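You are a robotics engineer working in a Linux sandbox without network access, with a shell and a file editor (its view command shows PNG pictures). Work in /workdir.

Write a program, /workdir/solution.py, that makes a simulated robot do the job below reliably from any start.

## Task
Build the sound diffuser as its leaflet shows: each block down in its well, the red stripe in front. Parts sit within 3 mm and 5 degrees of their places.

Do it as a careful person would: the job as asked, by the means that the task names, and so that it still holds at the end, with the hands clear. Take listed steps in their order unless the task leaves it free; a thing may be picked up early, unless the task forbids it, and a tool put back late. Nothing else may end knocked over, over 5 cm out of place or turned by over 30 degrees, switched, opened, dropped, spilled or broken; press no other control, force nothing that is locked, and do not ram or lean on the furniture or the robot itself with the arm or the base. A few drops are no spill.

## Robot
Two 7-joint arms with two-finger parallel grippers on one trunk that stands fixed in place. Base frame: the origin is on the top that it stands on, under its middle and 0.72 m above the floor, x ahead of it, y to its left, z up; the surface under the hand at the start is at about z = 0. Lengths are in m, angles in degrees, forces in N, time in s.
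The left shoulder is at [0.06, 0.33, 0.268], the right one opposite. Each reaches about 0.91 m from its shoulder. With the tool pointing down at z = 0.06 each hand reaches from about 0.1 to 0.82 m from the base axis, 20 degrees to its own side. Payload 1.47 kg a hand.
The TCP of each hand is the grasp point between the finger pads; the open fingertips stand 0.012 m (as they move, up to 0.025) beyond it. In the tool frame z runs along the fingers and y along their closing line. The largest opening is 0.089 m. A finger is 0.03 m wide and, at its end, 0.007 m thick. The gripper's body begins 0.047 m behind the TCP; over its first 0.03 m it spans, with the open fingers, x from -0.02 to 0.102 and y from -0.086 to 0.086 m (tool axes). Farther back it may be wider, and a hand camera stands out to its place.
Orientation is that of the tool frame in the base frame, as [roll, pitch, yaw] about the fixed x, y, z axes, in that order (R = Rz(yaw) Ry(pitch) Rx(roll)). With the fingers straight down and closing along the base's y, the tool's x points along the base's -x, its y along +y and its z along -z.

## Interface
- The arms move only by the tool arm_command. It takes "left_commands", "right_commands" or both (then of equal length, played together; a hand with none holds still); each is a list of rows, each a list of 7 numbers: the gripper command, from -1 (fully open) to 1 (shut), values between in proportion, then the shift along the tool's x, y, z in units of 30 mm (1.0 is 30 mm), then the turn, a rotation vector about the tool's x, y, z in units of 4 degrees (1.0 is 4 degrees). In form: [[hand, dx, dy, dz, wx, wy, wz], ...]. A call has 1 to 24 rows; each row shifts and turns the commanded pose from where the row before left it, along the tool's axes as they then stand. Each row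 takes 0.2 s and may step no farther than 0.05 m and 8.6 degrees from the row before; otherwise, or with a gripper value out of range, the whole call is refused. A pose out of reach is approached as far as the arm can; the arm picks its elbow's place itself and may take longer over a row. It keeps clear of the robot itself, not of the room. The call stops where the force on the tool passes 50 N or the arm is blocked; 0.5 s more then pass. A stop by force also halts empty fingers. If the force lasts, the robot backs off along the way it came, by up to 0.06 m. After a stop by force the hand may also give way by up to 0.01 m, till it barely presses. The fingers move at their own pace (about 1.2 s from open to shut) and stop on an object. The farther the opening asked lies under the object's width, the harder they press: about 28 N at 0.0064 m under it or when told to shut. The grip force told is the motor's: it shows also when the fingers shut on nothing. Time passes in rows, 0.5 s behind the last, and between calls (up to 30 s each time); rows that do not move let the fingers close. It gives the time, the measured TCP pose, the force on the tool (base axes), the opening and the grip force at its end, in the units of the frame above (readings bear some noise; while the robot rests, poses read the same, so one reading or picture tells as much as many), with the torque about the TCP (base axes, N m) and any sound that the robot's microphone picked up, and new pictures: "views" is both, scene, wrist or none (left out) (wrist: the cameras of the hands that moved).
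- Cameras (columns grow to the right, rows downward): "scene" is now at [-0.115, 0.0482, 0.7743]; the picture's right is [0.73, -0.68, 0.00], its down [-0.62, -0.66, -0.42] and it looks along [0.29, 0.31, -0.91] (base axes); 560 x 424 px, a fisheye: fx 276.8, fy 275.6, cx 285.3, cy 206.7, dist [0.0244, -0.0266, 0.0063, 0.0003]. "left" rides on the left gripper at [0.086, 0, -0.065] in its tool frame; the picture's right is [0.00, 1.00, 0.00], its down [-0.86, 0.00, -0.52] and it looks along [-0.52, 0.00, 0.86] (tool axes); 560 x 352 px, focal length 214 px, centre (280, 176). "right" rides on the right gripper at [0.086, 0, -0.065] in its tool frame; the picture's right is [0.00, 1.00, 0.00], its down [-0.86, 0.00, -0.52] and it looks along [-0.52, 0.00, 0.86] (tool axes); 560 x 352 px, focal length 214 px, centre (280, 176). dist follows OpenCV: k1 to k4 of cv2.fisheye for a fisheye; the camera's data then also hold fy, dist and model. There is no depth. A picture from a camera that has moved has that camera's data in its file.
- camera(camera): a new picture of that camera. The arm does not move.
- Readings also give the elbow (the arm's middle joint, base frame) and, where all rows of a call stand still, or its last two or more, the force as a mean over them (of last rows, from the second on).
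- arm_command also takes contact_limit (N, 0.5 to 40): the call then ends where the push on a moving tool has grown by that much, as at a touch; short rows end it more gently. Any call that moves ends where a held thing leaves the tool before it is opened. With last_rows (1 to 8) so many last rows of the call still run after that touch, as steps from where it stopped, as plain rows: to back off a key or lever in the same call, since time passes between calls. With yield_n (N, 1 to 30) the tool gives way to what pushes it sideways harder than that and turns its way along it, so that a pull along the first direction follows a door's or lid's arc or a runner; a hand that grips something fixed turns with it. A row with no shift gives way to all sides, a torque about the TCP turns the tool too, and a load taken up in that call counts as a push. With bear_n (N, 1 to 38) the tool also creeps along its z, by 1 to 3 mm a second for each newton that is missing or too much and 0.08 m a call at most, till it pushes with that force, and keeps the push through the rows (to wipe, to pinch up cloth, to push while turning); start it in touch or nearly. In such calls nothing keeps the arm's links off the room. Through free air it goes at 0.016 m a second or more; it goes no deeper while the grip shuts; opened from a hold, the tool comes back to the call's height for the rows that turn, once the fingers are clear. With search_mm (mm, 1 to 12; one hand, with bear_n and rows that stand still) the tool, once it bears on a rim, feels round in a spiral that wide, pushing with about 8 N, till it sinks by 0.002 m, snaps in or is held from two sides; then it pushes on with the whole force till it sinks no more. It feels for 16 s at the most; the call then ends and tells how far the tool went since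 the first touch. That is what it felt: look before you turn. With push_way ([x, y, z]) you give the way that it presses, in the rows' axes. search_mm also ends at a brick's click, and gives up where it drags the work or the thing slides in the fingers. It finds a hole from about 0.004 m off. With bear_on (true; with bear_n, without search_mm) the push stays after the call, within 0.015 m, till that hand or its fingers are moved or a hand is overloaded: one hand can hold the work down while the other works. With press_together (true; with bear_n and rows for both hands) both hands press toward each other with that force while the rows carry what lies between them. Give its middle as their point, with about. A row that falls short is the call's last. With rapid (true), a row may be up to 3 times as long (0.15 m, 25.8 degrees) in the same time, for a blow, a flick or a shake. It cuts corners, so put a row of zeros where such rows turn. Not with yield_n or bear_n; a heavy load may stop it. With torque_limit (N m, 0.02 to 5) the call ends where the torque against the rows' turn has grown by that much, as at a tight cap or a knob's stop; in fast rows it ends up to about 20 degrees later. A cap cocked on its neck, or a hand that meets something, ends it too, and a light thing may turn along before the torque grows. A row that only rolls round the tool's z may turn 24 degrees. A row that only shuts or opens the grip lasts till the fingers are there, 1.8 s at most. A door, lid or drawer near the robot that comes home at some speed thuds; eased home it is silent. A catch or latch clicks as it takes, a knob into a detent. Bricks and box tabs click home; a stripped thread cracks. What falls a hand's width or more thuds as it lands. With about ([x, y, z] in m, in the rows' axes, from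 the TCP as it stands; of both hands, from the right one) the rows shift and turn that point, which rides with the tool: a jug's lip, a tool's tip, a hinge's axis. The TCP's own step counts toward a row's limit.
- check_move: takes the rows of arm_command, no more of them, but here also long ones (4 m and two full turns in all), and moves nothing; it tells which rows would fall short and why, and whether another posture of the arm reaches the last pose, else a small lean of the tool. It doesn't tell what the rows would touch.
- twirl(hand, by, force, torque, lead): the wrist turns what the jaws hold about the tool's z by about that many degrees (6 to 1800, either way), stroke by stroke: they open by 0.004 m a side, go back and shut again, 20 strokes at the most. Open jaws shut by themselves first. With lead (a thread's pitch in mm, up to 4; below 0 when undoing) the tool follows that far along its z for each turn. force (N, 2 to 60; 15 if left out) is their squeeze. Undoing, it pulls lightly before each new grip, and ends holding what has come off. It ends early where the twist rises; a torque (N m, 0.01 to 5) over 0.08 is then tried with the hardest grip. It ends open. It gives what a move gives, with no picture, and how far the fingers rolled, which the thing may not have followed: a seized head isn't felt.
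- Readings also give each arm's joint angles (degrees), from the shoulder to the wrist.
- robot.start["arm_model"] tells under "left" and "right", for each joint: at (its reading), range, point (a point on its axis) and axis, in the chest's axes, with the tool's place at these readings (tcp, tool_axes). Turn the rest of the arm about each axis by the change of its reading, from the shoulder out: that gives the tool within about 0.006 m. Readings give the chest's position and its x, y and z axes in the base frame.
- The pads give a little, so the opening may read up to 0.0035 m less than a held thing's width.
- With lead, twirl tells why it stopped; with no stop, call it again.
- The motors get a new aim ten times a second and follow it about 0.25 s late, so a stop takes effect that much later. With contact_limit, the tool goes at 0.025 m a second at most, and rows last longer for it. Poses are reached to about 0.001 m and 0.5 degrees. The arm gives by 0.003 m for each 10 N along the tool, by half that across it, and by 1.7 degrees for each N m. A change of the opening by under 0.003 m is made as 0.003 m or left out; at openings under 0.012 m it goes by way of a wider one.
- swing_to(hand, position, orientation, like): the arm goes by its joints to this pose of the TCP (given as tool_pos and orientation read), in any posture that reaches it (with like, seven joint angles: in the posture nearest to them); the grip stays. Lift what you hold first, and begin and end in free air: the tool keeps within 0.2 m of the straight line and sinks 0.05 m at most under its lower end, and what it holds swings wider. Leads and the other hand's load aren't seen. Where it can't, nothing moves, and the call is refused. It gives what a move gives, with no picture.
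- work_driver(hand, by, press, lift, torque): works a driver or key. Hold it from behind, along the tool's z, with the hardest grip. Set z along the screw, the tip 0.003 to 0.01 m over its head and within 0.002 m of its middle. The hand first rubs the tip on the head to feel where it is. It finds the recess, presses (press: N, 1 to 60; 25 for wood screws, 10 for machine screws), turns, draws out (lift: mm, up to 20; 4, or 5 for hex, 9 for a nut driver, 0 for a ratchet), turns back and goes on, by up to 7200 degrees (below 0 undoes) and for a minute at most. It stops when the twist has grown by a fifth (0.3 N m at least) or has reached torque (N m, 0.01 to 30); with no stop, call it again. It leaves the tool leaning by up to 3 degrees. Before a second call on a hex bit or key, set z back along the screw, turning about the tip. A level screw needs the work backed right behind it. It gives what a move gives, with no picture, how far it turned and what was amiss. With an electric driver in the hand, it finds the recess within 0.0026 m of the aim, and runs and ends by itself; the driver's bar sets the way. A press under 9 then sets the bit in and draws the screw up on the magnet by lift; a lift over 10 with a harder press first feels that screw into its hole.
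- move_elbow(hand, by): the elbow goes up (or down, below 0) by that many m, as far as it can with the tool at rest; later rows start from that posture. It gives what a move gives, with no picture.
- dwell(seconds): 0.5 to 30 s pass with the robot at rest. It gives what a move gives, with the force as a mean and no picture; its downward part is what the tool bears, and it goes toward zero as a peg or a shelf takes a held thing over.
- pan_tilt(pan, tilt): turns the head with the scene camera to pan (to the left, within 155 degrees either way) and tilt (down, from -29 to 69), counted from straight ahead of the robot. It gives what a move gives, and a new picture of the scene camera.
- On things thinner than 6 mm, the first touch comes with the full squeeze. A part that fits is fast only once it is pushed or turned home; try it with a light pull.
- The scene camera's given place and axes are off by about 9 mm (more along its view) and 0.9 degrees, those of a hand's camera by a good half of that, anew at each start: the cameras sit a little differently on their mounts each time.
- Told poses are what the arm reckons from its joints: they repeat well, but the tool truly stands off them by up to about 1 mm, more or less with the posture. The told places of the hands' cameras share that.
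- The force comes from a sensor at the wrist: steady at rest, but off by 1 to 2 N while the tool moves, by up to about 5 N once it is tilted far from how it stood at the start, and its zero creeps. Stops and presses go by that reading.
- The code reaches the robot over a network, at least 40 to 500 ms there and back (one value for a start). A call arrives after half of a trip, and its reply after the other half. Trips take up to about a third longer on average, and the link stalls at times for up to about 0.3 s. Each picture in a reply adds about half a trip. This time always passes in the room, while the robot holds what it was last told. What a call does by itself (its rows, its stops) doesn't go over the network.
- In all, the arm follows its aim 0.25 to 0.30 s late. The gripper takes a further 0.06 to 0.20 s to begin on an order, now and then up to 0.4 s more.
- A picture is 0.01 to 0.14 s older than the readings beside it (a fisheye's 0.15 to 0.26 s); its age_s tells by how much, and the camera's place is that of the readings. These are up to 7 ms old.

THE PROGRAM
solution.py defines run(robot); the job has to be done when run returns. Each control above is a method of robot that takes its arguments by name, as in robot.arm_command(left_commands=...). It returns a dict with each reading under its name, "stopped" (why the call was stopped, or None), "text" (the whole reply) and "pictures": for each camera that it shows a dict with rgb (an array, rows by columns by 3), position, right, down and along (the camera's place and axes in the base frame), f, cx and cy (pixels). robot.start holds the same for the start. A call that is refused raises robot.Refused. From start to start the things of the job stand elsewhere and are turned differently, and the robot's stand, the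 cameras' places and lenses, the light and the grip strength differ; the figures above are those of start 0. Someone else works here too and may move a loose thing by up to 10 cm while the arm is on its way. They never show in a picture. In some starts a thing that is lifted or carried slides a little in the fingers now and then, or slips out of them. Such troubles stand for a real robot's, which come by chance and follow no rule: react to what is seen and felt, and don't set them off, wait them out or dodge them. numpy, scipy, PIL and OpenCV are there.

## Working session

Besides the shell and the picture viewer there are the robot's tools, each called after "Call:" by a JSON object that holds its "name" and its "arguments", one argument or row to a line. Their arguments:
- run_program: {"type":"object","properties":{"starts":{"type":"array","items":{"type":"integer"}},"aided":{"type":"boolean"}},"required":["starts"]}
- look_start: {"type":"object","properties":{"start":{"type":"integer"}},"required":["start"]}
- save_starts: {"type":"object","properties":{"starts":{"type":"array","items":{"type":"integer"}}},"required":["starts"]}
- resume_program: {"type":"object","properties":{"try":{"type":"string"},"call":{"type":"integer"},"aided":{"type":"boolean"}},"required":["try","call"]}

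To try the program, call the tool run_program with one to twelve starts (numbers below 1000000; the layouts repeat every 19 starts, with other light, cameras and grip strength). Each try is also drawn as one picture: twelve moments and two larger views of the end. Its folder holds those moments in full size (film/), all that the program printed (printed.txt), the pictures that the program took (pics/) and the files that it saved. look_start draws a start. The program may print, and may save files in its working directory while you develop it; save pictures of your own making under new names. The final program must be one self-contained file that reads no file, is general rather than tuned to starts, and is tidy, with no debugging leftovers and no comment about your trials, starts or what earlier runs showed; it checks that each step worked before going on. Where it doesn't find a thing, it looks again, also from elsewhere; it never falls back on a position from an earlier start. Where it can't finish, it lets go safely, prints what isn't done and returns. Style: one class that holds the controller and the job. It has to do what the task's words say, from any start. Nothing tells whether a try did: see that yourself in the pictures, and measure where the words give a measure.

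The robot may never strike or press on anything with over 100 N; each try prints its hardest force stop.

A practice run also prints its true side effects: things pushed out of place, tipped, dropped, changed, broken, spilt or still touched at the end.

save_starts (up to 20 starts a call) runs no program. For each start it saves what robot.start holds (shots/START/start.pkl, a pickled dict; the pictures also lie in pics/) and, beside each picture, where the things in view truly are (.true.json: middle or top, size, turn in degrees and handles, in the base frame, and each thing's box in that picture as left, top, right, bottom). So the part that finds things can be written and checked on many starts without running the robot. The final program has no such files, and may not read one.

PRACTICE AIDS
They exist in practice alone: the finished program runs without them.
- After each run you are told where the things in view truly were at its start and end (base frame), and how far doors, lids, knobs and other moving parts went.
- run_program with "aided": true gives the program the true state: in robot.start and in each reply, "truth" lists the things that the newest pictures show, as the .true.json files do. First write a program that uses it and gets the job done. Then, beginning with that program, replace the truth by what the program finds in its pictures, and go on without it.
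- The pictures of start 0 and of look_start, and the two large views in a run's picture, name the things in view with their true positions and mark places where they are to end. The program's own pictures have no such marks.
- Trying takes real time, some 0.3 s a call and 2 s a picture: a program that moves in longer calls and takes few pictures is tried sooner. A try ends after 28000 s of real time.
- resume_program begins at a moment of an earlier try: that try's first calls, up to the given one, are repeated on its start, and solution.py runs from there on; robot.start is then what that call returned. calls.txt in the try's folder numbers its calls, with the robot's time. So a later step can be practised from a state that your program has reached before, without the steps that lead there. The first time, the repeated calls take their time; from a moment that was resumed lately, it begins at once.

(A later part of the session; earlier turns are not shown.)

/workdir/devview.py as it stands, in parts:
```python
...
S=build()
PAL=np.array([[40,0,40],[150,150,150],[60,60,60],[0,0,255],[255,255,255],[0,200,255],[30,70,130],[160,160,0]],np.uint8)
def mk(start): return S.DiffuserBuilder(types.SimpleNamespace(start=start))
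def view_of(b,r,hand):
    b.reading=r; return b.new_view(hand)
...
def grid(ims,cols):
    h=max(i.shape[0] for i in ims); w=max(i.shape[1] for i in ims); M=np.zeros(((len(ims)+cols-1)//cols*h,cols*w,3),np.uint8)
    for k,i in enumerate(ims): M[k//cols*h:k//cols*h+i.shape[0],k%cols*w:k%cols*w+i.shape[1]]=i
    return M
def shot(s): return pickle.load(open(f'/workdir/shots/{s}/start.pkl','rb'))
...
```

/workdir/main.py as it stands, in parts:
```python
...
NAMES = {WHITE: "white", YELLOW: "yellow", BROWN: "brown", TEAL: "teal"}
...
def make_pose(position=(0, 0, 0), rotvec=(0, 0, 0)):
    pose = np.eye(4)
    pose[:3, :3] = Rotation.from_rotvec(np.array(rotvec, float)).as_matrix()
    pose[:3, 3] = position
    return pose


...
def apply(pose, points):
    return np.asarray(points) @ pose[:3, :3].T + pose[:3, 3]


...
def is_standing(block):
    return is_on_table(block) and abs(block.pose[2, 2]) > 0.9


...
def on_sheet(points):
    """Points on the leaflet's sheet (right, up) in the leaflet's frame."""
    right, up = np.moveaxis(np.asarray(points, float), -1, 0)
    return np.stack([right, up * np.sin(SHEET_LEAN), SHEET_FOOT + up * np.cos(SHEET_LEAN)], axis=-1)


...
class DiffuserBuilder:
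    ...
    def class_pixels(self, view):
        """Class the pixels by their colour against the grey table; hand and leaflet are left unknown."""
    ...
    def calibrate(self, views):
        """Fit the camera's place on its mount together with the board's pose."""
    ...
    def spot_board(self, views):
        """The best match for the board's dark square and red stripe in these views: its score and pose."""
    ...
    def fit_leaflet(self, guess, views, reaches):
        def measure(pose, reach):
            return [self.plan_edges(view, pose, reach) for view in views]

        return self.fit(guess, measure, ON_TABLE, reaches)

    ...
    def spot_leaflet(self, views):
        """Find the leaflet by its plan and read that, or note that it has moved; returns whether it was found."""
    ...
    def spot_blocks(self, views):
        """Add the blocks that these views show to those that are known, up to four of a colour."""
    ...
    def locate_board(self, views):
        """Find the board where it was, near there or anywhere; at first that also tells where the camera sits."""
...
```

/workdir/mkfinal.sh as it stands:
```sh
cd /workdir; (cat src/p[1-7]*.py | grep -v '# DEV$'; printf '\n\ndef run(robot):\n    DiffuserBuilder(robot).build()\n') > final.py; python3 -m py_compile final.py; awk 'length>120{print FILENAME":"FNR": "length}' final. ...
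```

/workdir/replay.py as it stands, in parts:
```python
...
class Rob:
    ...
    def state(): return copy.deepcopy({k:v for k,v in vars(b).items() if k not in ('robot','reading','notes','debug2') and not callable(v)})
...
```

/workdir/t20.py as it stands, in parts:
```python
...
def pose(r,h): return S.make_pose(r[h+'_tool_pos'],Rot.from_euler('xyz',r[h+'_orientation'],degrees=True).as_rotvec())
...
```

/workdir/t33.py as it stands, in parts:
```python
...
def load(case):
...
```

View /workdir/runs/022_start10/pics/000_left.png

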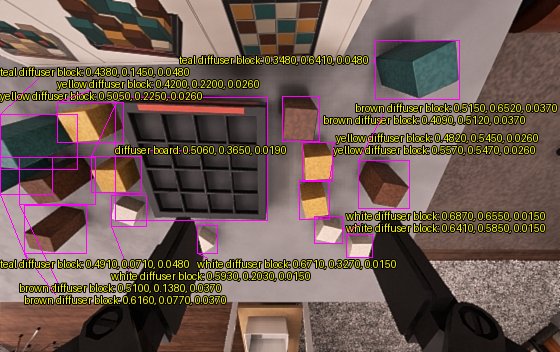

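```bash
cd /workdir; ls runs/022_start10 runs/022_start10/pics; ls runs/021_start10/pics | head -5; ls runs/021_start10/pics | wc -l; cat runs/022_start10/pics/000_left.json | head -c 1200
```

```text
runs/022_start10:
pics

runs/022_start10/pics:
000_left.json
000_left.png
000_right.json
000_right.png
000_scene.json
000_scene.png
000_left.json
000_left.png
000_right.json
000_right.png
000_scene.json
156
{"position": [0.3265, 0.4899, 0.3282], "right": [0.0008, 1.0, -0.0014], "down": [0.856, -0.0, 0.517], "along": [0.517, -0.0016, -0.856], "f": 213.8, "cx": 280.0, "cy": 176.0, "age_s": 0.038}
```

```bash
cd /workdir; ls runs/021_start10/pics | grep png | head -14; python3 - <<'EOF'
from devview import *
import cv2
L=pickle.load(open('runs/021_start10/log.pkl','rb')); st=pickle.load(open('runs/021_start10/state.pkl','rb')); b=mk(L[0][2]); vars(b).update(st)
import glob,json
from scipy.spatial.transform import Rotation
W,Hh=1260,891
u,v=np.meshgrid(np.linspace(-0.21,0.21,W),np.linspace(0.297,0,Hh))
P=S.apply(b.leaflet,S.on_sheet(np.dstack([u,v])))
out=np.zeros((Hh,W,3),np.uint8); best=np.zeros((Hh,W))
n=b.leaflet[:3,:3]@np.array([0,-np.cos(S.SHEET_LEAN),np.sin(S.SHEET_LEAN)])
for f in sorted(glob.glob('runs/021_start10/pics/*_left.json'))[1:12]:
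    j=json.load(open(f)); im=cv2.imread(f[:-5]+'.png')
    T=np.eye(4); T[:3,:3]=Rotation.from_matrix(np.column_stack([j['right'],j['down'],j['along']])).as_matrix(); T[:3,3]=j['position']; T=T@b.mount
    loc=S.apply(np.linalg.inv(T),P); z=np.maximum(loc[...,2],1e-3); px=np.dstack([j['cx']-.5+j['f']*loc[...,0]/z,j['cy']-.5+j['f']*loc[...,1]/z]).astype(np.float32)
    ok=(px[...,0]>2)&(px[...,0]<557)&(px[...,1]>2)&(px[...,1]<215)&(loc[...,2]>0.02)
    d=T[:3,3]-P; q=np.maximum(d@n,0)/z**3*ok
    w=cv2.remap(im,px,None,cv2.INTER_CUBIC); m=q>best; out[m]=w[m]; best[m]=q[m]
cv2.imwrite('tmp.png',out)
EOF
ls *.png | head -30
```

```text
000_left.png
000_right.png
000_scene.png
010_left.png
014_left.png
017_left.png
021_left.png
023_left.png
027_left.png
030_left.png
035_left.png
040_left.png
046_left.png
052_left.png
tmp.png
```

View /workdir/tmp.png

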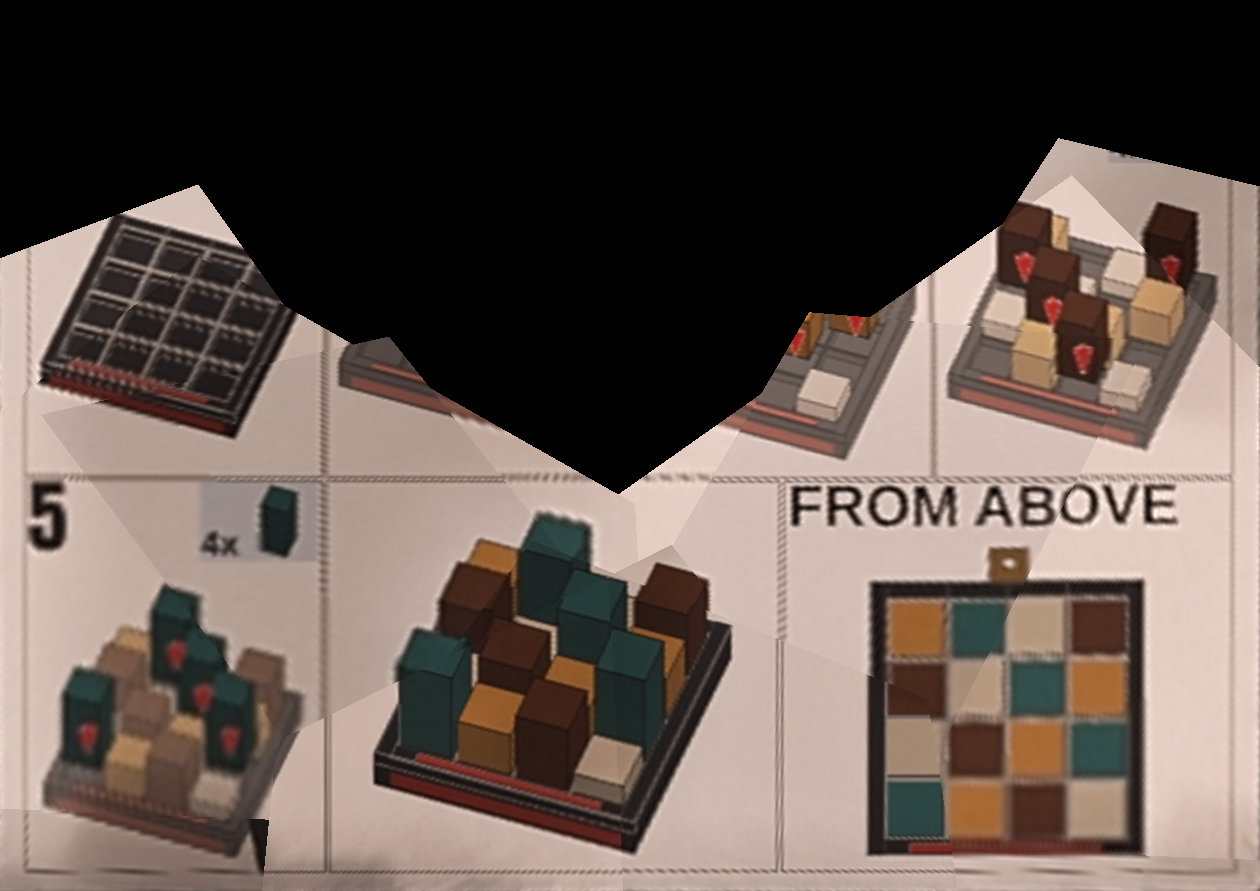

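```bash
cd /workdir; bash mkfinal.sh 2>/dev/null | grep -v pyflakes; cp final.py solution.py; cp -r src tmp/src_023; grep -n -i "truth\|open(\|pickle\|note(\|DEV\|trial\|start [0-9]" solution.py; ls runs | sed 's/.*start//' | sort -n | uniq | tr '\n' ' '; ls shots | sort -n | tr '\n' ' '
```

```text
0 1 2 3 4 5 6 7 8 9 10 11 12 13 14 15 16 17 18 0 1 2 3 4 5 6 7 8 9 10 11 12 13 14 15 16 17 18 
```

Call:
{"name": "run_program", "arguments": {
  "starts": [1000,1001,1002,1003,1004,1005,1006,1007,1008,1009]
}}

```text
start 1000: the program ran to its end; ended at 692 s after 348 calls; force stops 0; side effects: none; picture: runs/023_start1000/film.png
truly, at the start (base frame, m): diffuser board middle [0.337, -0.421, 0.019], turned -87.0 degrees; white diffuser block middle [0.208, -0.277, 0.015], turned -86.0 degrees; white diffuser block middle [0.185, -0.625, 0.015], turned -83.0 degrees; white diffuser block middle [0.276, -0.254, 0.015], turned 96.0 degrees; white diffuser block middle [0.215, -0.69, 0.015], turned -63.0 degrees; yellow diffuser block middle [0.336, -0.264, 0.026], turned -95.0 degrees; yellow diffuser block middle [0.281, -0.582, 0.026], turned 38.0 degrees; yellow diffuser block middle [0.431, -0.263, 0.026], turned 106.0 degrees; yellow diffuser block middle [0.373, -0.606, 0.026], turned -107.0 degrees; brown diffuser block middle [0.416, -0.152, 0.037], turned -97.0 degrees; brown diffuser block middle [0.441, -0.617, 0.037], turned -90.0 degrees; brown diffuser block middle [0.233, -0.132, 0.037], turned -127.0 degrees; brown diffuser block middle [0.342, -0.679, 0.037], turned -25.0 degrees; teal diffuser block middle [0.503, -0.186, 0.048], turned -99.0 degrees; teal diffuser block middle [0.355, -0.134, 0.048], turned -86.0 degrees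; teal diffuser block middle [0.418, -0.696, 0.048], turned -141.0 degrees
truly, at the end (base frame, m): diffuser board middle [0.337, -0.421, 0.019], turned -87.0 degrees; white diffuser block middle [0.262, -0.49, 0.041], turned -87.0 degrees; white diffuser block middle [0.347, -0.399, 0.041], turned -87.0 degrees; white diffuser block middle [0.3, -0.357, 0.041], turned 3.0 degrees; white diffuser block middle [0.392, -0.441, 0.041], turned 93.0 degrees; yellow diffuser block middle [0.389, -0.354, 0.052], turned -87.0 degrees; yellow diffuser block middle [0.304, -0.445, 0.052], turned 92.0 degrees; yellow diffuser block middle [0.35, -0.487, 0.052], turned 93.0 degrees; yellow diffuser block middle [0.258, -0.403, 0.052], turned 3.0 degrees; brown diffuser block middle [0.261, -0.447, 0.063], turned -88.0 degrees; brown diffuser block middle [0.394, -0.485, 0.063], turned -88.0 degrees; brown diffuser block middle [0.345, -0.355, 0.063], turned 93.0 degrees; brown diffuser block middle [0.303, -0.401, 0.063], turned 3.0 degrees; teal diffuser block middle [0.307, -0.489, 0.074], turned -87.0 degrees; teal diffuser block middle [0.257, -0.359, 0.074], turned -88.0 degrees; teal diffuser block middle [0.349, -0.442, 0.074], turned 3.0 degrees
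Done: all 16 blocks are down in their wells.

start 1001: the program ran to its end; ended at 623 s after 334 calls; force stops 0; side effects: none; picture: runs/023_start1001/film.png
truly, at the start (base frame, m): diffuser board middle [0.476, 0.375, 0.019], turned 93.0 degrees; white diffuser block middle [0.679, 0.288, 0.015], turned 80.0 degrees; white diffuser block middle [0.658, 0.546, 0.015], turned 103.0 degrees; white diffuser block middle [0.574, 0.203, 0.015], turned 55.0 degrees; white diffuser block middle [0.483, 0.698, 0.015], turned 166.0 degrees; yellow diffuser block middle [0.5, 0.227, 0.026], turned -160.0 degrees; yellow diffuser block middle [0.663, 0.417, 0.026], turned 80.0 degrees; yellow diffuser block middle [0.395, 0.23, 0.026], turned 78.0 degrees; yellow diffuser block middle [0.504, 0.533, 0.026], turned 121.0 degrees; brown diffuser block middle [0.503, 0.136, 0.037], turned 87.0 degrees; brown diffuser block middle [0.387, 0.532, 0.037], turned 68.0 degrees; brown diffuser block middle [0.689, 0.164, 0.037], turned 95.0 degrees; brown diffuser block middle [0.521, 0.608, 0.037], turned 94.0 degrees; teal diffuser block middle [0.436, 0.149, 0.048], turned 95.0 degrees; teal diffuser block middle [0.52, 0.026, 0.048], turned 94.0 degrees; teal diffuser block middle [0.378, 0.613, 0.048], turned 103.0 degrees
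truly, at the end (base frame, m): diffuser board middle [0.477, 0.375, 0.019], turned 93.0 degrees; white diffuser block middle [0.551, 0.445, 0.041], turned 3.0 degrees; white diffuser block middle [0.468, 0.352, 0.041], turned -177.0 degrees; white diffuser block middle [0.421, 0.394, 0.041], turned 93.0 degrees; white diffuser block middle [0.514, 0.311, 0.041], turned -177.0 degrees; yellow diffuser block middle [0.464, 0.44, 0.052], turned -177.0 degrees; yellow diffuser block middle [0.556, 0.357, 0.052], turned 93.0 degrees; yellow diffuser block middle [0.426, 0.306, 0.052], turned 93.0 degrees; yellow diffuser block middle [0.509, 0.398, 0.052], turned 93.0 degrees; brown diffuser block middle [0.47, 0.309, 0.063], turned 93.0 degrees; brown diffuser block middle [0.419, 0.438, 0.063], turned 4.0 degrees; brown diffuser block middle [0.511, 0.354, 0.063], turned -177.0 degrees; brown diffuser block middle [0.553, 0.401, 0.063], turned 3.0 degrees; teal diffuser block middle [0.507, 0.443, 0.074], turned 93.0 degrees; teal diffuser block middle [0.558, 0.312, 0.074], turned -177.0 degrees; teal diffuser block middle [0.423, 0.35, 0.074], turned 93.0 degrees
Trying again: the fingers did not close on the block.
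Done: all 16 blocks are down in their wells.

start 1002: the program ran to its end; ended at 933 s after 466 calls; force stops 0; side effects: none; picture: runs/023_start1002/film.png
truly, at the start (base frame, m): diffuser board middle [0.458, 0.38, 0.019], turned 90.0 degrees; white diffuser block middle [0.651, 0.325, 0.015], turned 117.0 degrees; white diffuser block middle [0.554, 0.546, 0.015], turned 100.0 degrees; white diffuser block middle [0.558, 0.143, 0.015], turned 68.0 degrees; white diffuser block middle [0.604, 0.685, 0.015], turned 91.0 degrees; yellow diffuser block middle [0.485, 0.233, 0.026], turned 66.0 degrees; yellow diffuser block middle [0.672, 0.452, 0.026], turned -95.0 degrees; yellow diffuser block middle [0.398, 0.227, 0.026], turned 75.0 degrees; yellow diffuser block middle [0.468, 0.581, 0.026], turned 66.0 degrees; brown diffuser block middle [0.476, 0.138, 0.037], turned 76.0 degrees; brown diffuser block middle [0.39, 0.531, 0.037], turned 110.0 degrees; brown diffuser block middle [0.663, 0.166, 0.037], turned 71.0 degrees; brown diffuser block middle [0.498, 0.646, 0.037], turned 94.0 degrees; teal diffuser block middle [0.398, 0.144, 0.048], turned 95.0 degrees; teal diffuser block middle [0.502, 0.066, 0.048], turned 114.0 degrees; teal diffuser block middle [0.382, 0.631, 0.048], turned 120.0 degrees
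truly, at the end (base frame, m): diffuser board middle [0.458, 0.38, 0.019], turned 90.0 degrees; white diffuser block middle [0.492, 0.314, 0.041], turned -180.0 degrees; white diffuser block middle [0.536, 0.446, 0.041], turned 0.0 degrees; white diffuser block middle [0.404, 0.402, 0.041], turned 90.0 degrees; white diffuser block middle [0.448, 0.358, 0.041], turned 90.0 degrees; yellow diffuser block middle [0.404, 0.314, 0.052], turned 90.0 degrees; yellow diffuser block middle [0.492, 0.402, 0.052], turned 0.0 degrees; yellow diffuser block middle [0.536, 0.358, 0.052], turned 0.0 degrees; yellow diffuser block middle [0.448, 0.446, 0.052], turned -90.0 degrees; brown diffuser block middle [0.448, 0.314, 0.063], turned 90.0 degrees; brown diffuser block middle [0.404, 0.446, 0.063], turned 0.0 degrees; brown diffuser block middle [0.492, 0.358, 0.063], turned -180.0 degrees; brown diffuser block middle [0.536, 0.402, 0.063], turned 0.0 degrees; teal diffuser block middle [0.536, 0.314, 0.074], turned -179.0 degrees; teal diffuser block middle [0.448, 0.402, 0.074], turned 90.0 degrees; teal diffuser block middle [0.492, 0.446, 0.074], turned 0.0 degrees
Trying again: stopped in row 3 (left hand): the held thing left the tool; the commanded pose is now the measured one.
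Trying again: it is not plain how the yellow block sits in the fingers.
Trying again: it is not plain how the yellow block sits in the fingers.
Trying again: stopped in row 5 (left hand): the held thing left the tool; the commanded pose is now the measured one.
Done: all 16 blocks are down in their wells.

start 1003: the program ran to its end; ended at 589 s after 296 calls; force stops 0; side effects: none; picture: runs/023_start1003/film.png
truly, at the start (base frame, m): diffuser board middle [0.489, 0.389, 0.019], turned 94.0 degrees; white diffuser block middle [0.69, 0.29, 0.015], turned 132.0 degrees; white diffuser block middle [0.66, 0.555, 0.015], turned 105.0 degrees; white diffuser block middle [0.593, 0.136, 0.015], turned 80.0 degrees; white diffuser block middle [0.603, 0.705, 0.015], turned 113.0 degrees; yellow diffuser block middle [0.478, 0.244, 0.026], turned 99.0 degrees; yellow diffuser block middle [0.664, 0.465, 0.026], turned 87.0 degrees; yellow diffuser block middle [0.416, 0.219, 0.026], turned 91.0 degrees; yellow diffuser block middle [0.495, 0.554, 0.026], turned 63.0 degrees; brown diffuser block middle [0.485, 0.153, 0.037], turned -19.0 degrees; brown diffuser block middle [0.409, 0.557, 0.037], turned 99.0 degrees; brown diffuser block middle [0.673, 0.167, 0.037], turned 143.0 degrees; brown diffuser block middle [0.49, 0.63, 0.037], turned 97.0 degrees; teal diffuser block middle [0.408, 0.153, 0.048], turned 84.0 degrees; teal diffuser block middle [0.492, 0.046, 0.048], turned 102.0 degrees; teal diffuser block middle [0.395, 0.645, 0.048], turned 104.0 degrees
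truly, at the end (base frame, m): diffuser board middle [0.489, 0.389, 0.019], turned 94.0 degrees; white diffuser block middle [0.527, 0.326, 0.041], turned -176.0 degrees; white diffuser block middle [0.48, 0.367, 0.041], turned 94.0 degrees; white diffuser block middle [0.433, 0.407, 0.041], turned 93.0 degrees; white diffuser block middle [0.563, 0.46, 0.041], turned -86.0 degrees; yellow diffuser block middle [0.474, 0.454, 0.052], turned 93.0 degrees; yellow diffuser block middle [0.521, 0.414, 0.052], turned 3.0 degrees; yellow diffuser block middle [0.439, 0.32, 0.052], turned 94.0 degrees; yellow diffuser block middle [0.568, 0.372, 0.052], turned 94.0 degrees; brown diffuser block middle [0.483, 0.322, 0.063], turned 4.0 degrees; brown diffuser block middle [0.431, 0.451, 0.063], turned 4.0 degrees; brown diffuser block middle [0.524, 0.369, 0.063], turned -86.0 degrees; brown diffuser block middle [0.566, 0.416, 0.063], turned 4.0 degrees; teal diffuser block middle [0.518, 0.457, 0.074], turned 94.0 degrees; teal diffuser block middle [0.478, 0.41, 0.074], turned 94.0 degrees; teal diffuser block middle [0.437, 0.364, 0.074], turned 4.0 degrees
Done: all 16 blocks are down in their wells.

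start 1004: the program ran to its end; ended at 1028 s after 472 calls; force stops 0; side effects: none; picture: runs/023_start1004/film.png
truly, at the start (base frame, m): diffuser board middle [0.369, -0.432, 0.019], turned -91.0 degrees; white diffuser block middle [0.194, -0.363, 0.015], turned -75.0 degrees; white diffuser block middle [0.166, -0.584, 0.015], turned -75.0 degrees; white diffuser block middle [0.203, -0.299, 0.015], turned -100.0 degrees; white diffuser block middle [0.395, -0.779, 0.015], turned -128.0 degrees; yellow diffuser block middle [0.34, -0.255, 0.026], turned -114.0 degrees; yellow diffuser block middle [0.188, -0.514, 0.026], turned -119.0 degrees; yellow diffuser block middle [0.464, -0.28, 0.026], turned 20.0 degrees; yellow diffuser block middle [0.276, -0.579, 0.026], turned -90.0 degrees; brown diffuser block middle [0.366, -0.17, 0.037], turned -109.0 degrees; brown diffuser block middle [0.46, -0.596, 0.037], turned -94.0 degrees; brown diffuser block middle [0.212, -0.203, 0.037], turned 172.0 degrees; brown diffuser block middle [0.375, -0.694, 0.037], turned 129.0 degrees; teal diffuser block middle [0.458, -0.185, 0.048], turned -100.0 degrees; teal diffuser block middle [0.358, -0.09, 0.048], turned -52.0 degrees; teal diffuser block middle [0.462, -0.68, 0.048], turned -103.0 degrees
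truly, at the end (base frame, m): diffuser board middle [0.369, -0.432, 0.019], turned -91.0 degrees; white diffuser block middle [0.423, -0.455, 0.041], turned 179.0 degrees; white diffuser block middle [0.337, -0.366, 0.041], turned -91.0 degrees; white diffuser block middle [0.38, -0.411, 0.041], turned 89.0 degrees; white diffuser block middle [0.29, -0.497, 0.041], turned -1.0 degrees; yellow diffuser block middle [0.291, -0.409, 0.052], turned 179.0 degrees; yellow diffuser block middle [0.425, -0.368, 0.052], turned -90.0 degrees; yellow diffuser block middle [0.379, -0.498, 0.052], turned 179.0 degrees; yellow diffuser block middle [0.335, -0.454, 0.052], turned -1.0 degrees; brown diffuser block middle [0.423, -0.499, 0.063], turned -1.0 degrees; brown diffuser block middle [0.291, -0.453, 0.063], turned -1.0 degrees; brown diffuser block middle [0.381, -0.366, 0.063], turned 89.0 degrees; brown diffuser block middle [0.336, -0.41, 0.063], turned 179.0 degrees; teal diffuser block middle [0.293, -0.365, 0.074], turned -91.0 degrees; teal diffuser block middle [0.335, -0.498, 0.074], turned -91.0 degrees; teal diffuser block middle [0.424, -0.412, 0.074], turned -91.0 degrees
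Trying again: the white block did not go down into its well.
Done: all 16 blocks are down in their wells.

start 1005: the program ran to its end; ended at 646 s after 348 calls; force stops 0; side effects: none; picture: runs/023_start1005/film.png
truly, at the start (base frame, m): diffuser board middle [0.47, 0.389, 0.019], turned 89.0 degrees; white diffuser block middle [0.671, 0.35, 0.015], turned -35.0 degrees; white diffuser block middle [0.7, 0.582, 0.015], turned 70.0 degrees; white diffuser block middle [0.703, 0.246, 0.015], turned 57.0 degrees; white diffuser block middle [0.622, 0.723, 0.015], turned 168.0 degrees; yellow diffuser block middle [0.512, 0.24, 0.026], turned -126.0 degrees; yellow diffuser block middle [0.628, 0.517, 0.026], turned 155.0 degrees; yellow diffuser block middle [0.413, 0.248, 0.026], turned 75.0 degrees; yellow diffuser block middle [0.487, 0.532, 0.026], turned 80.0 degrees; brown diffuser block middle [0.517, 0.165, 0.037], turned 104.0 degrees; brown diffuser block middle [0.424, 0.543, 0.037], turned -88.0 degrees; brown diffuser block middle [0.642, 0.113, 0.037], turned 72.0 degrees; brown diffuser block middle [0.521, 0.596, 0.037], turned 84.0 degrees; teal diffuser block middle [0.401, 0.158, 0.048], turned 119.0 degrees; teal diffuser block middle [0.476, 0.054, 0.048], turned 83.0 degrees; teal diffuser block middle [0.425, 0.63, 0.048], turned 90.0 degrees
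truly, at the end (base frame, m): diffuser board middle [0.47, 0.389, 0.019], turned 89.0 degrees; white diffuser block middle [0.503, 0.323, 0.041], turned 0.0 degrees; white diffuser block middle [0.46, 0.367, 0.041], turned 89.0 degrees; white diffuser block middle [0.417, 0.413, 0.041], turned -1.0 degrees; white diffuser block middle [0.549, 0.454, 0.041], turned 89.0 degrees; yellow diffuser block middle [0.547, 0.366, 0.052], turned -90.0 degrees; yellow diffuser block middle [0.461, 0.456, 0.052], turned -1.0 degrees; yellow diffuser block middle [0.415, 0.325, 0.052], turned 89.0 degrees; yellow diffuser block middle [0.505, 0.411, 0.052], turned 90.0 degrees; brown diffuser block middle [0.417, 0.457, 0.063], turned 89.0 degrees; brown diffuser block middle [0.548, 0.411, 0.063], turned 89.0 degrees; brown diffuser block middle [0.504, 0.367, 0.063], turned 179.0 degrees; brown diffuser block middle [0.459, 0.324, 0.063], turned 89.0 degrees; teal diffuser block middle [0.547, 0.322, 0.074], turned 179.0 degrees; teal diffuser block middle [0.46, 0.412, 0.074], turned 89.0 degrees; teal diffuser block middle [0.505, 0.455, 0.074], turned 0.0 degrees
Trying again: the hand did not get down to the block.
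Done: all 16 blocks are down in their wells.

start 1006: the program ran to its end; ended at 786 s after 332 calls; force stops 0; side effects: none; picture: runs/023_start1006/film.png
truly, at the start (base frame, m): diffuser board middle [0.498, 0.393, 0.019], turned -90.0 degrees; white diffuser block middle [0.678, 0.261, 0.015], turned 60.0 degrees; white diffuser block middle [0.564, 0.605, 0.015], turned 130.0 degrees; white diffuser block middle [0.683, 0.187, 0.015], turned 111.0 degrees; white diffuser block middle [0.611, 0.729, 0.015], turned 103.0 degrees; yellow diffuser block middle [0.485, 0.235, 0.026], turned -104.0 degrees; yellow diffuser block middle [0.674, 0.462, 0.026], turned 94.0 degrees; yellow diffuser block middle [0.419, 0.234, 0.026], turned 90.0 degrees; yellow diffuser block middle [0.493, 0.572, 0.026], turned 82.0 degrees; brown diffuser block middle [0.517, 0.153, 0.037], turned -72.0 degrees; brown diffuser block middle [0.423, 0.549, 0.037], turned -160.0 degrees; brown diffuser block middle [0.667, 0.12, 0.037], turned 99.0 degrees; brown diffuser block middle [0.496, 0.633, 0.037], turned 101.0 degrees; teal diffuser block middle [0.444, 0.166, 0.048], turned 91.0 degrees; teal diffuser block middle [0.514, 0.036, 0.048], turned 86.0 degrees; teal diffuser block middle [0.403, 0.622, 0.048], turned 104.0 degrees
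truly, at the end (base frame, m): diffuser board middle [0.498, 0.393, 0.019], turned -90.0 degrees; white diffuser block middle [0.552, 0.37, 0.041], turned 89.0 degrees; white diffuser block middle [0.42, 0.327, 0.041], turned 180.0 degrees; white diffuser block middle [0.464, 0.459, 0.041], turned 89.0 degrees; white diffuser block middle [0.508, 0.415, 0.041], turned 90.0 degrees; yellow diffuser block middle [0.553, 0.459, 0.052], turned -91.0 degrees; yellow diffuser block middle [0.42, 0.415, 0.052], turned -1.0 degrees; yellow diffuser block middle [0.508, 0.327, 0.052], turned 90.0 degrees; yellow diffuser block middle [0.464, 0.372, 0.052], turned 0.0 degrees; brown diffuser block middle [0.552, 0.327, 0.063], turned -91.0 degrees; brown diffuser block middle [0.509, 0.459, 0.063], turned 89.0 degrees; brown diffuser block middle [0.465, 0.415, 0.063], turned 89.0 degrees; brown diffuser block middle [0.42, 0.372, 0.063], turned 90.0 degrees; teal diffuser block middle [0.421, 0.46, 0.074], turned 179.0 degrees; teal diffuser block middle [0.508, 0.371, 0.074], turned 179.0 degrees; teal diffuser block middle [0.464, 0.328, 0.074], turned 89.0 degrees
Trying again: the board is not where it was.
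Trying again: the board is not where it was.
Done: all 16 blocks are down in their wells.

start 1007: the program ran to its end; ended at 2213 s after 760 calls; force stops 0; side effects: none; picture: runs/023_start1007/film.png
truly, at the start (base frame, m): diffuser board middle [0.484, 0.367, 0.019], turned 87.0 degrees; white diffuser block middle [0.693, 0.285, 0.015], turned 169.0 degrees; white diffuser block middle [0.655, 0.55, 0.015], turned 127.0 degrees; white diffuser block middle [0.609, 0.195, 0.015], turned 108.0 degrees; white diffuser block middle [0.709, 0.673, 0.015], turned 85.0 degrees; yellow diffuser block middle [0.482, 0.196, 0.026], turned 46.0 degrees; yellow diffuser block middle [0.685, 0.476, 0.026], turned -49.0 degrees; yellow diffuser block middle [0.414, 0.223, 0.026], turned 86.0 degrees; yellow diffuser block middle [0.503, 0.533, 0.026], turned 81.0 degrees; brown diffuser block middle [0.509, 0.118, 0.037], turned 83.0 degrees; brown diffuser block middle [0.429, 0.544, 0.037], turned 79.0 degrees; brown diffuser block middle [0.66, 0.076, 0.037], turned 92.0 degrees; brown diffuser block middle [0.511, 0.612, 0.037], turned 68.0 degrees; teal diffuser block middle [0.384, 0.157, 0.048], turned 110.0 degrees; teal diffuser block middle [0.501, 0.027, 0.048], turned 91.0 degrees; teal diffuser block middle [0.416, 0.607, 0.048], turned 100.0 degrees
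truly, at the end (base frame, m): diffuser board middle [0.484, 0.367, 0.019], turned 87.0 degrees; white diffuser block middle [0.693, 0.285, 0.015], turned 169.0 degrees; white diffuser block middle [0.565, 0.429, 0.041], turned 87.0 degrees; white diffuser block middle [0.431, 0.392, 0.041], turned 87.0 degrees; white diffuser block middle [0.709, 0.673, 0.015], turned 85.0 degrees; yellow diffuser block middle [0.497, 0.527, 0.026], turned 120.0 degrees; yellow diffuser block middle [0.685, 0.476, 0.026], turned -49.0 degrees; yellow diffuser block middle [0.576, 0.168, 0.026], turned -91.0 degrees; yellow diffuser block middle [0.576, 0.566, 0.026], turned -180.0 degrees; brown diffuser block middle [0.509, 0.118, 0.037], turned 83.0 degrees; brown diffuser block middle [0.66, 0.076, 0.037], turned 92.0 degrees; brown diffuser block middle [0.511, 0.612, 0.037], turned 68.0 degrees; teal diffuser block middle [0.384, 0.157, 0.048], turned 110.0 degrees; teal diffuser block middle [0.501, 0.027, 0.048], turned 91.0 degrees; teal diffuser block middle [0.416, 0.607, 0.048], turned 100.0 degrees; teal diffuser block middle [0.437, 0.083, 0.048], turned 97.0 degrees
Trying again: no white block can be taken.
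Trying again: the white block is not where it was.
Trying again: the block touched something on its way down.
Trying again: the block touched something on its way down.
Trying again: the block touched something on its way down.
Trying again: no white block can be taken.
Trying again: the white block is not where it was.
Trying again: the white block is not where it was.
Trying again: the white block is not where it was.
Trying again: no white block can be taken.
Trying again: the white block is not where it was.
Trying again: the white block is not where it was.
Trying again: the white block is not where it was.
Trying again: the white block is not where it was.
Trying again: the white block is not where it was.
Trying again: the white block is not where it was.
Trying again: the white block is not where it was.
Not done: 3 white, 4 yellow, 4 brown, 4 teal blocks are not in their wells.

start 1008: the program ran to its end; ended at 670 s after 298 calls; force stops 0; side effects: none; picture: runs/023_start1008/film.png
truly, at the start (base frame, m): diffuser board middle [0.467, 0.388, 0.019], turned 94.0 degrees; white diffuser block middle [0.696, 0.326, 0.015], turned 84.0 degrees; white diffuser block middle [0.603, 0.591, 0.015], turned 64.0 degrees; white diffuser block middle [0.644, 0.177, 0.015], turned -102.0 degrees; white diffuser block middle [0.703, 0.625, 0.015], turned 124.0 degrees; yellow diffuser block middle [0.475, 0.229, 0.026], turned 88.0 degrees; yellow diffuser block middle [0.669, 0.455, 0.026], turned 108.0 degrees; yellow diffuser block middle [0.394, 0.237, 0.026], turned 95.0 degrees; yellow diffuser block middle [0.439, 0.543, 0.026], turned 80.0 degrees; brown diffuser block middle [0.488, 0.159, 0.037], turned 82.0 degrees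; brown diffuser block middle [0.375, 0.554, 0.037], turned 91.0 degrees; brown diffuser block middle [0.64, 0.058, 0.037], turned 72.0 degrees; brown diffuser block middle [0.49, 0.628, 0.037], turned 81.0 degrees; teal diffuser block middle [0.408, 0.136, 0.048], turned -20.0 degrees; teal diffuser block middle [0.493, 0.08, 0.048], turned 74.0 degrees; teal diffuser block middle [0.413, 0.615, 0.048], turned 100.0 degrees
truly, at the end (base frame, m): diffuser board middle [0.467, 0.388, 0.019], turned 94.0 degrees; white diffuser block middle [0.459, 0.366, 0.041], turned 94.0 degrees; white diffuser block middle [0.412, 0.407, 0.041], turned 3.0 degrees; white diffuser block middle [0.505, 0.325, 0.041], turned 4.0 degrees; white diffuser block middle [0.54, 0.46, 0.041], turned 4.0 degrees; yellow diffuser block middle [0.547, 0.372, 0.052], turned 94.0 degrees; yellow diffuser block middle [0.5, 0.412, 0.052], turned 4.0 degrees; yellow diffuser block middle [0.418, 0.319, 0.052], turned 94.0 degrees; yellow diffuser block middle [0.453, 0.453, 0.052], turned 4.0 degrees; brown diffuser block middle [0.462, 0.322, 0.063], turned 4.0 degrees; brown diffuser block middle [0.409, 0.45, 0.063], turned 4.0 degrees; brown diffuser block middle [0.502, 0.369, 0.063], turned 94.0 degrees; brown diffuser block middle [0.544, 0.415, 0.063], turned 4.0 degrees; teal diffuser block middle [0.549, 0.328, 0.074], turned 94.0 degrees; teal diffuser block middle [0.456, 0.41, 0.074], turned 94.0 degrees; teal diffuser block middle [0.497, 0.456, 0.074], turned 4.0 degrees
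Done: all 16 blocks are down in their wells.

start 1009: the program ran to its end; ended at 813 s after 406 calls; force stops 0; side effects: none; picture: runs/023_start1009/film.png
truly, at the start (base frame, m): diffuser board middle [0.52, 0.382, 0.019], turned 88.0 degrees; white diffuser block middle [0.616, 0.226, 0.015], turned 107.0 degrees; white diffuser block middle [0.575, 0.613, 0.015], turned 177.0 degrees; white diffuser block middle [0.614, 0.141, 0.015], turned 127.0 degrees; white diffuser block middle [0.593, 0.696, 0.015], turned 52.0 degrees; yellow diffuser block middle [0.513, 0.214, 0.026], turned 93.0 degrees; yellow diffuser block middle [0.654, 0.528, 0.026], turned 110.0 degrees; yellow diffuser block middle [0.443, 0.206, 0.026], turned 104.0 degrees; yellow diffuser block middle [0.514, 0.533, 0.026], turned 86.0 degrees; brown diffuser block middle [0.481, 0.139, 0.037], turned 87.0 degrees; brown diffuser block middle [0.424, 0.549, 0.037], turned 84.0 degrees; brown diffuser block middle [0.656, 0.054, 0.037], turned 82.0 degrees; brown diffuser block middle [0.499, 0.621, 0.037], turned 93.0 degrees; teal diffuser block middle [0.364, 0.154, 0.048], turned -48.0 degrees; teal diffuser block middle [0.51, 0.045, 0.048], turned 94.0 degrees; teal diffuser block middle [0.432, 0.607, 0.048], turned 91.0 degrees
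truly, at the end (base frame, m): diffuser board middle [0.52, 0.382, 0.019], turned 88.0 degrees; white diffuser block middle [0.6, 0.446, 0.041], turned 88.0 degrees; white diffuser block middle [0.552, 0.314, 0.041], turned -91.0 degrees; white diffuser block middle [0.467, 0.405, 0.041], turned 179.0 degrees; white diffuser block middle [0.51, 0.36, 0.041], turned -2.0 degrees; yellow diffuser block middle [0.464, 0.317, 0.052], turned 179.0 degrees; yellow diffuser block middle [0.555, 0.403, 0.052], turned -1.0 degrees; yellow diffuser block middle [0.512, 0.448, 0.052], turned 88.0 degrees; yellow diffuser block middle [0.598, 0.357, 0.052], turned 89.0 degrees; brown diffuser block middle [0.554, 0.359, 0.063], turned 179.0 degrees; brown diffuser block middle [0.468, 0.449, 0.063], turned -1.0 degrees; brown diffuser block middle [0.598, 0.402, 0.063], turned -2.0 degrees; brown diffuser block middle [0.508, 0.316, 0.063], turned 89.0 degrees; teal diffuser block middle [0.596, 0.314, 0.074], turned -2.0 degrees; teal diffuser block middle [0.511, 0.404, 0.074], turned 89.0 degrees; teal diffuser block middle [0.555, 0.446, 0.074], turned -92.0 degrees
Trying again: the fingers did not close on the block.
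Trying again: stopped in row 3 (left hand): the held thing left the tool; the commanded pose is now the measured one.
Trying again: stopped in row 3 (left hand): the held thing left the tool; the commanded pose is now the measured one.
Done: all 16 blocks are down in their wells.
```

```bash
cd /workdir; ls runs/023_start1007/pics/*.png | head -24 | tr '\n' ' '; ls runs/023_start1007; head -5 runs/023_start1007/calls.txt | cut -c1-300; cat devview.py; python3 - <<'EOF'
import cv2,glob,numpy as np
f=sorted(glob.glob('runs/023_start1007/pics/*_left.png'))[1:10]
im=[cv2.imread(x) for x in f]
cv2.imwrite('tmp.png',np.vstack([np.hstack(im[i:i+3]) for i in (0,3,6)]))
EOF
```

```text
runs/023_start1007/pics/000_left.png runs/023_start1007/pics/000_right.png runs/023_start1007/pics/000_scene.png runs/023_start1007/pics/010_left.png runs/023_start1007/pics/014_left.png runs/023_start1007/pics/017_left.png runs/023_start1007/pics/021_left.png runs/023_start1007/pics/023_left.png runs/023_start1007/pics/027_left.png runs/023_start1007/pics/030_left.png runs/023_start1007/pics/035_left.png runs/023_start1007/pics/040_left.png runs/023_start1007/pics/045_left.png runs/023_start1007/pics/055_left.png runs/023_start1007/pics/060_left.png runs/023_start1007/pics/069_left.png runs/023_start1007/pics/075_left.png runs/023_start1007/pics/080_left.png runs/023_start1007/pics/085_left.png runs/023_start1007/pics/088_left.png runs/023_start1007/pics/095_left.png runs/023_start1007/pics/100_left.png runs/023_start1007/pics/105_left.png runs/023_start1007/pics/108_left.png calls.txt
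film
film.png
pics
printed.txt
solution.py
1 3.1 s arm_command
2 5.3 s arm_command
3 7.3 s arm_command
4 9.0 s swing_to
5 10.4 s arm_command
import sys, pickle, json, glob, importlib, types, numpy as np, cv2
np.set_printoptions(precision=4,suppress=True,linewidth=160)
def build():
    src=''.join(open(f).read() for f in sorted(glob.glob('/workdir/src/p[0-9]*.py')))
    open('/workdir/main.py','w').write(src)
    sys.path.insert(0,'/workdir'); import main; return main
S=build()
PAL=np.array([[40,0,40],[150,150,150],[60,60,60],[0,0,255],[255,255,255],[0,200,255],[30,70,130],[160,160,0]],np.uint8)
def mk(start): return S.DiffuserBuilder(types.SimpleNamespace(start=start))
def view_of(b,r,hand):
    b.reading=r; return b.new_view(hand)
def bgr(v): return np.ascontiguousarray(v.rgb[:,:,::-1].astype(np.uint8))
def draw_box(b,v,im,box,col=(0,255,0),k=1):
    import itertools
    C=np.array(list(itertools.product([-1,1],repeat=3))); uv=(b.project(v,S.apply(box.pose,C*box.half))+0.5)*k-0.5
    for i in range(8):
        for j in range(i):
            if np.abs(C[i]-C[j]).sum()==2 and np.abs(uv[[i,j]]).max()<5000: cv2.line(im,tuple((uv[i]*16).astype(int)),tuple((uv[j]*16).astype(int)),col,1,cv2.LINE_AA,4)
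def grid(ims,cols):
    h=max(i.shape[0] for i in ims); w=max(i.shape[1] for i in ims); M=np.zeros(((len(ims)+cols-1)//cols*h,cols*w,3),np.uint8)
    for k,i in enumerate(ims): M[k//cols*h:k//cols*h+i.shape[0],k%cols*w:k%cols*w+i.shape[1]]=i
    return M
def shot(s): return pickle.load(open(f'/workdir/shots/{s}/start.pkl','rb'))
def logof(run): return pickle.load(open((glob.glob(f'/workdir/runs/{run}/log.pkl')+glob.glob(f'/workdir/runs/{run}*/log.pkl'))[0],'rb'))
def from_log(run):
    L=logof(run); b=mk(L[0][2]); R=[r for n,k,r in L[1:] if isinstance(r,dict) and r.get('pictures')]
    b.hand=list(R[0]['pictures'])[0]
    return b,R,L
def true_things(R):
    T={}
    for r in R:
        for t in r.get('truth',[]): T[(t['name'],tuple(np.round(t['centre'],2)))]=t
    return list(T.values())
def true_board(T):
    tb=[t for t in T if t['name']=='diffuser board'][-1]; y=np.radians(tb['yaw'])
    return S.make_pose([*(np.array(tb['centre'][:2])+0.012*np.array([np.sin(y),-np.cos(y)])),0],[0,0,y])
def draw_matches(b,v,im,ms,k,tol=1.5):
    for m in ms:
        for p,e,f in zip(b.project(v,m.points),m.error,m.found):
            cv2.circle(im,tuple(((p+0.5)*k).astype(int)),1,(0,255,0) if f and abs(e)<tol else ((0,255,255) if f else (0,0,255)),-1)
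def block_errors(b,T):
    out=[]
    for k in b.blocks:
        C=[t for t in T if t['name'].startswith(S.NAMES[k.colour]+' diffuser')]
        t=min(C,key=lambda t:np.linalg.norm(k.pose[:3,3]-t['centre'])); d=(k.pose[:3,3]-t['centre'])*1000
        a=(np.degrees(S.yaw_of(k.pose))-t['yaw']+45)%90-45
        out.append((S.NAMES[k.colour][0],d,a,np.degrees(np.arccos(min(1,abs(k.pose[2,2])))),getattr(k,'share',0)))
    return out
def plot_top(b,k=900,extra=()):
    c=b.board[:2,3]; im=np.full((int(.7*k),int(.9*k),3),120,np.uint8)
    f=lambda P:np.stack([(c[1]-P[...,1]+.45)*k,(c[0]-P[...,0]+.35)*k],-1).astype(np.int32)
    import itertools
    C=np.array(list(itertools.product([-1,1],repeat=3)))
    if b.spots is not None:
        for p in f(b.spots): cv2.circle(im,tuple(p),1,(0,255,0),-1)
    for x in b.fixtures()[1:]+b.blocks: cv2.fillConvexPoly(im,cv2.convexHull(f(S.apply(x.pose,C*x.half))),PAL[getattr(x,'colour',2)].tolist())
    for x in extra: cv2.polylines(im,[cv2.convexHull(f(S.apply(x.pose,C*x.half)))],True,(255,0,255))
    return im
import copy
from replay import snaps
def at(L,rec,key='state',i=None):
    b=mk(L[0][2]); vars(b).update(copy.deepcopy(rec[key])); b.reading=L[rec['i'] if i is None else i][2]; return b
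def true_held(b,r):
    C=[t for t in r.get('truth',[]) if t['name'].startswith(S.NAMES[b.held.colour]+' diffuser')]
    p=(b.tool_pose()@b.held.pose)[:3,3]
    return min(C,key=lambda t:np.linalg.norm(p-t['centre'])) if C else None
```

View /workdir/tmp.png

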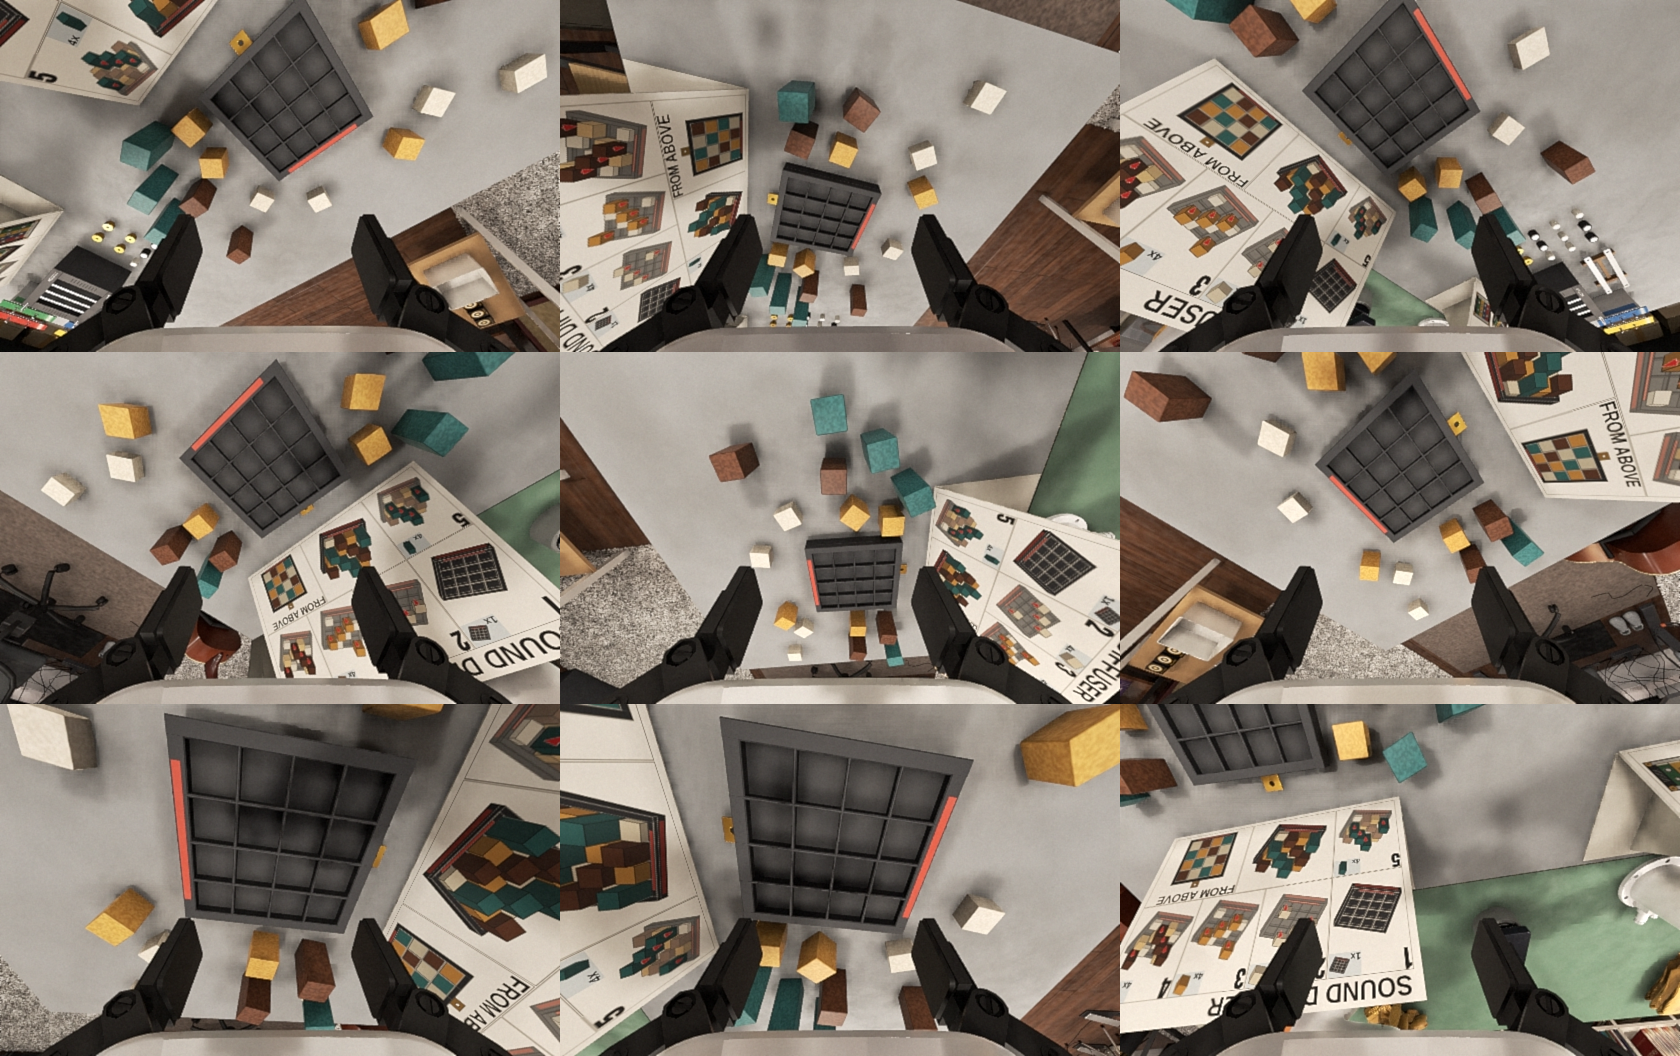

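```bash
cd /workdir; cat > offl.py <<'EOF'
from devview import *
from scipy.spatial.transform import Rotation
import os
_s=shot(0)
def _camrel(hand):
    p=_s['pictures'][hand]; T=np.eye(4); T[:3,:3]=Rotation.from_matrix(np.column_stack([p['right'],p['down'],p['along']])).as_matrix(); T[:3,3]=p['position']
    tool=S.make_pose(_s[hand+'_tool_pos'],Rotation.from_euler('xyz',_s[hand+'_orientation'],degrees=True).as_rotvec())
    return np.linalg.inv(tool)@T
def reading(f,opening=0.0887):
    hand='left' if 'left' in os.path.basename(f) else 'right'
    p=json.load(open(f[:-4]+'.json')); p['rgb']=cv2.imread(f)[:,:,::-1].copy()
    T=np.eye(4); T[:3,:3]=Rotation.from_matrix(np.column_stack([p['right'],p['down'],p['along']])).as_matrix(); T[:3,3]=p['position']
    tool=T@np.linalg.inv(_camrel(hand))
    return {'pictures':{hand:p},hand+'_tool_pos':tool[:3,3],hand+'_orientation':Rotation.from_matrix(tool[:3,:3]).as_euler('xyz',degrees=True),hand+'_opening':opening,'time_s':0.0},hand
def pics(run):
    return [f for f in sorted(glob.glob(f'/workdir/runs/{run}*/pics/*.png')) if not os.path.basename(f).startswith('000')]
def first_survey(run,n=8):
    F=pics(run); b=mk(_s); R=[reading(f) for f in F[:n]]; b.hand=R[0][1]
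    V=[view_of(b,r,h) for r,h in R]
    b.board=b.spot_board(V[:6])[1]
    for v in V: b.class_pixels(v)
    ok=b.locate_board(V[:6]); lf=b.spot_leaflet(V[:6]); b.calibrate(V)
    if lf: b.leaflet=b.fit_leaflet(b.leaflet,V,(3,2))
    for v in V: b.class_pixels(v)
    return b,V,ok,lf
EOF
python3 - <<'EOF'
from offl import *
b,V,ok,lf=first_survey('023_start1007'); print(ok,lf,b.board[:3,3])
b.spot_blocks(V)
for k in b.blocks: print(S.NAMES[k.colour],k.pose[:3,3],round(k.share,2),S.is_standing(k))
cv2.imwrite('tmp.png',grid([PAL[v.all_classes] for v in V[:6]],3))
EOF
```

```text
True True [ 0.4966  0.3672 -0.    ]
teal [0.3851 0.1578 0.048 ] 0.95 True
teal [0.4384 0.0834 0.048 ] 0.98 True
teal [0.4166 0.6074 0.048 ] 0.91 True
teal [0.5029 0.0277 0.048 ] 0.78 True
brown [0.6612 0.077  0.037 ] 1.0 True
brown [0.5117 0.6134 0.037 ] 0.92 True
brown [0.5102 0.1186 0.037 ] 0.97 True
brown [0.4295 0.5453 0.037 ] 0.98 True
yellow [0.6862 0.4779 0.026 ] 0.92 True
yellow [0.4833 0.1973 0.026 ] 0.94 True
yellow [0.4151 0.2238 0.026 ] 0.94 True
yellow [0.5039 0.5342 0.026 ] 0.89 True
white [0.6108 0.1963 0.015 ] 0.74 True
```

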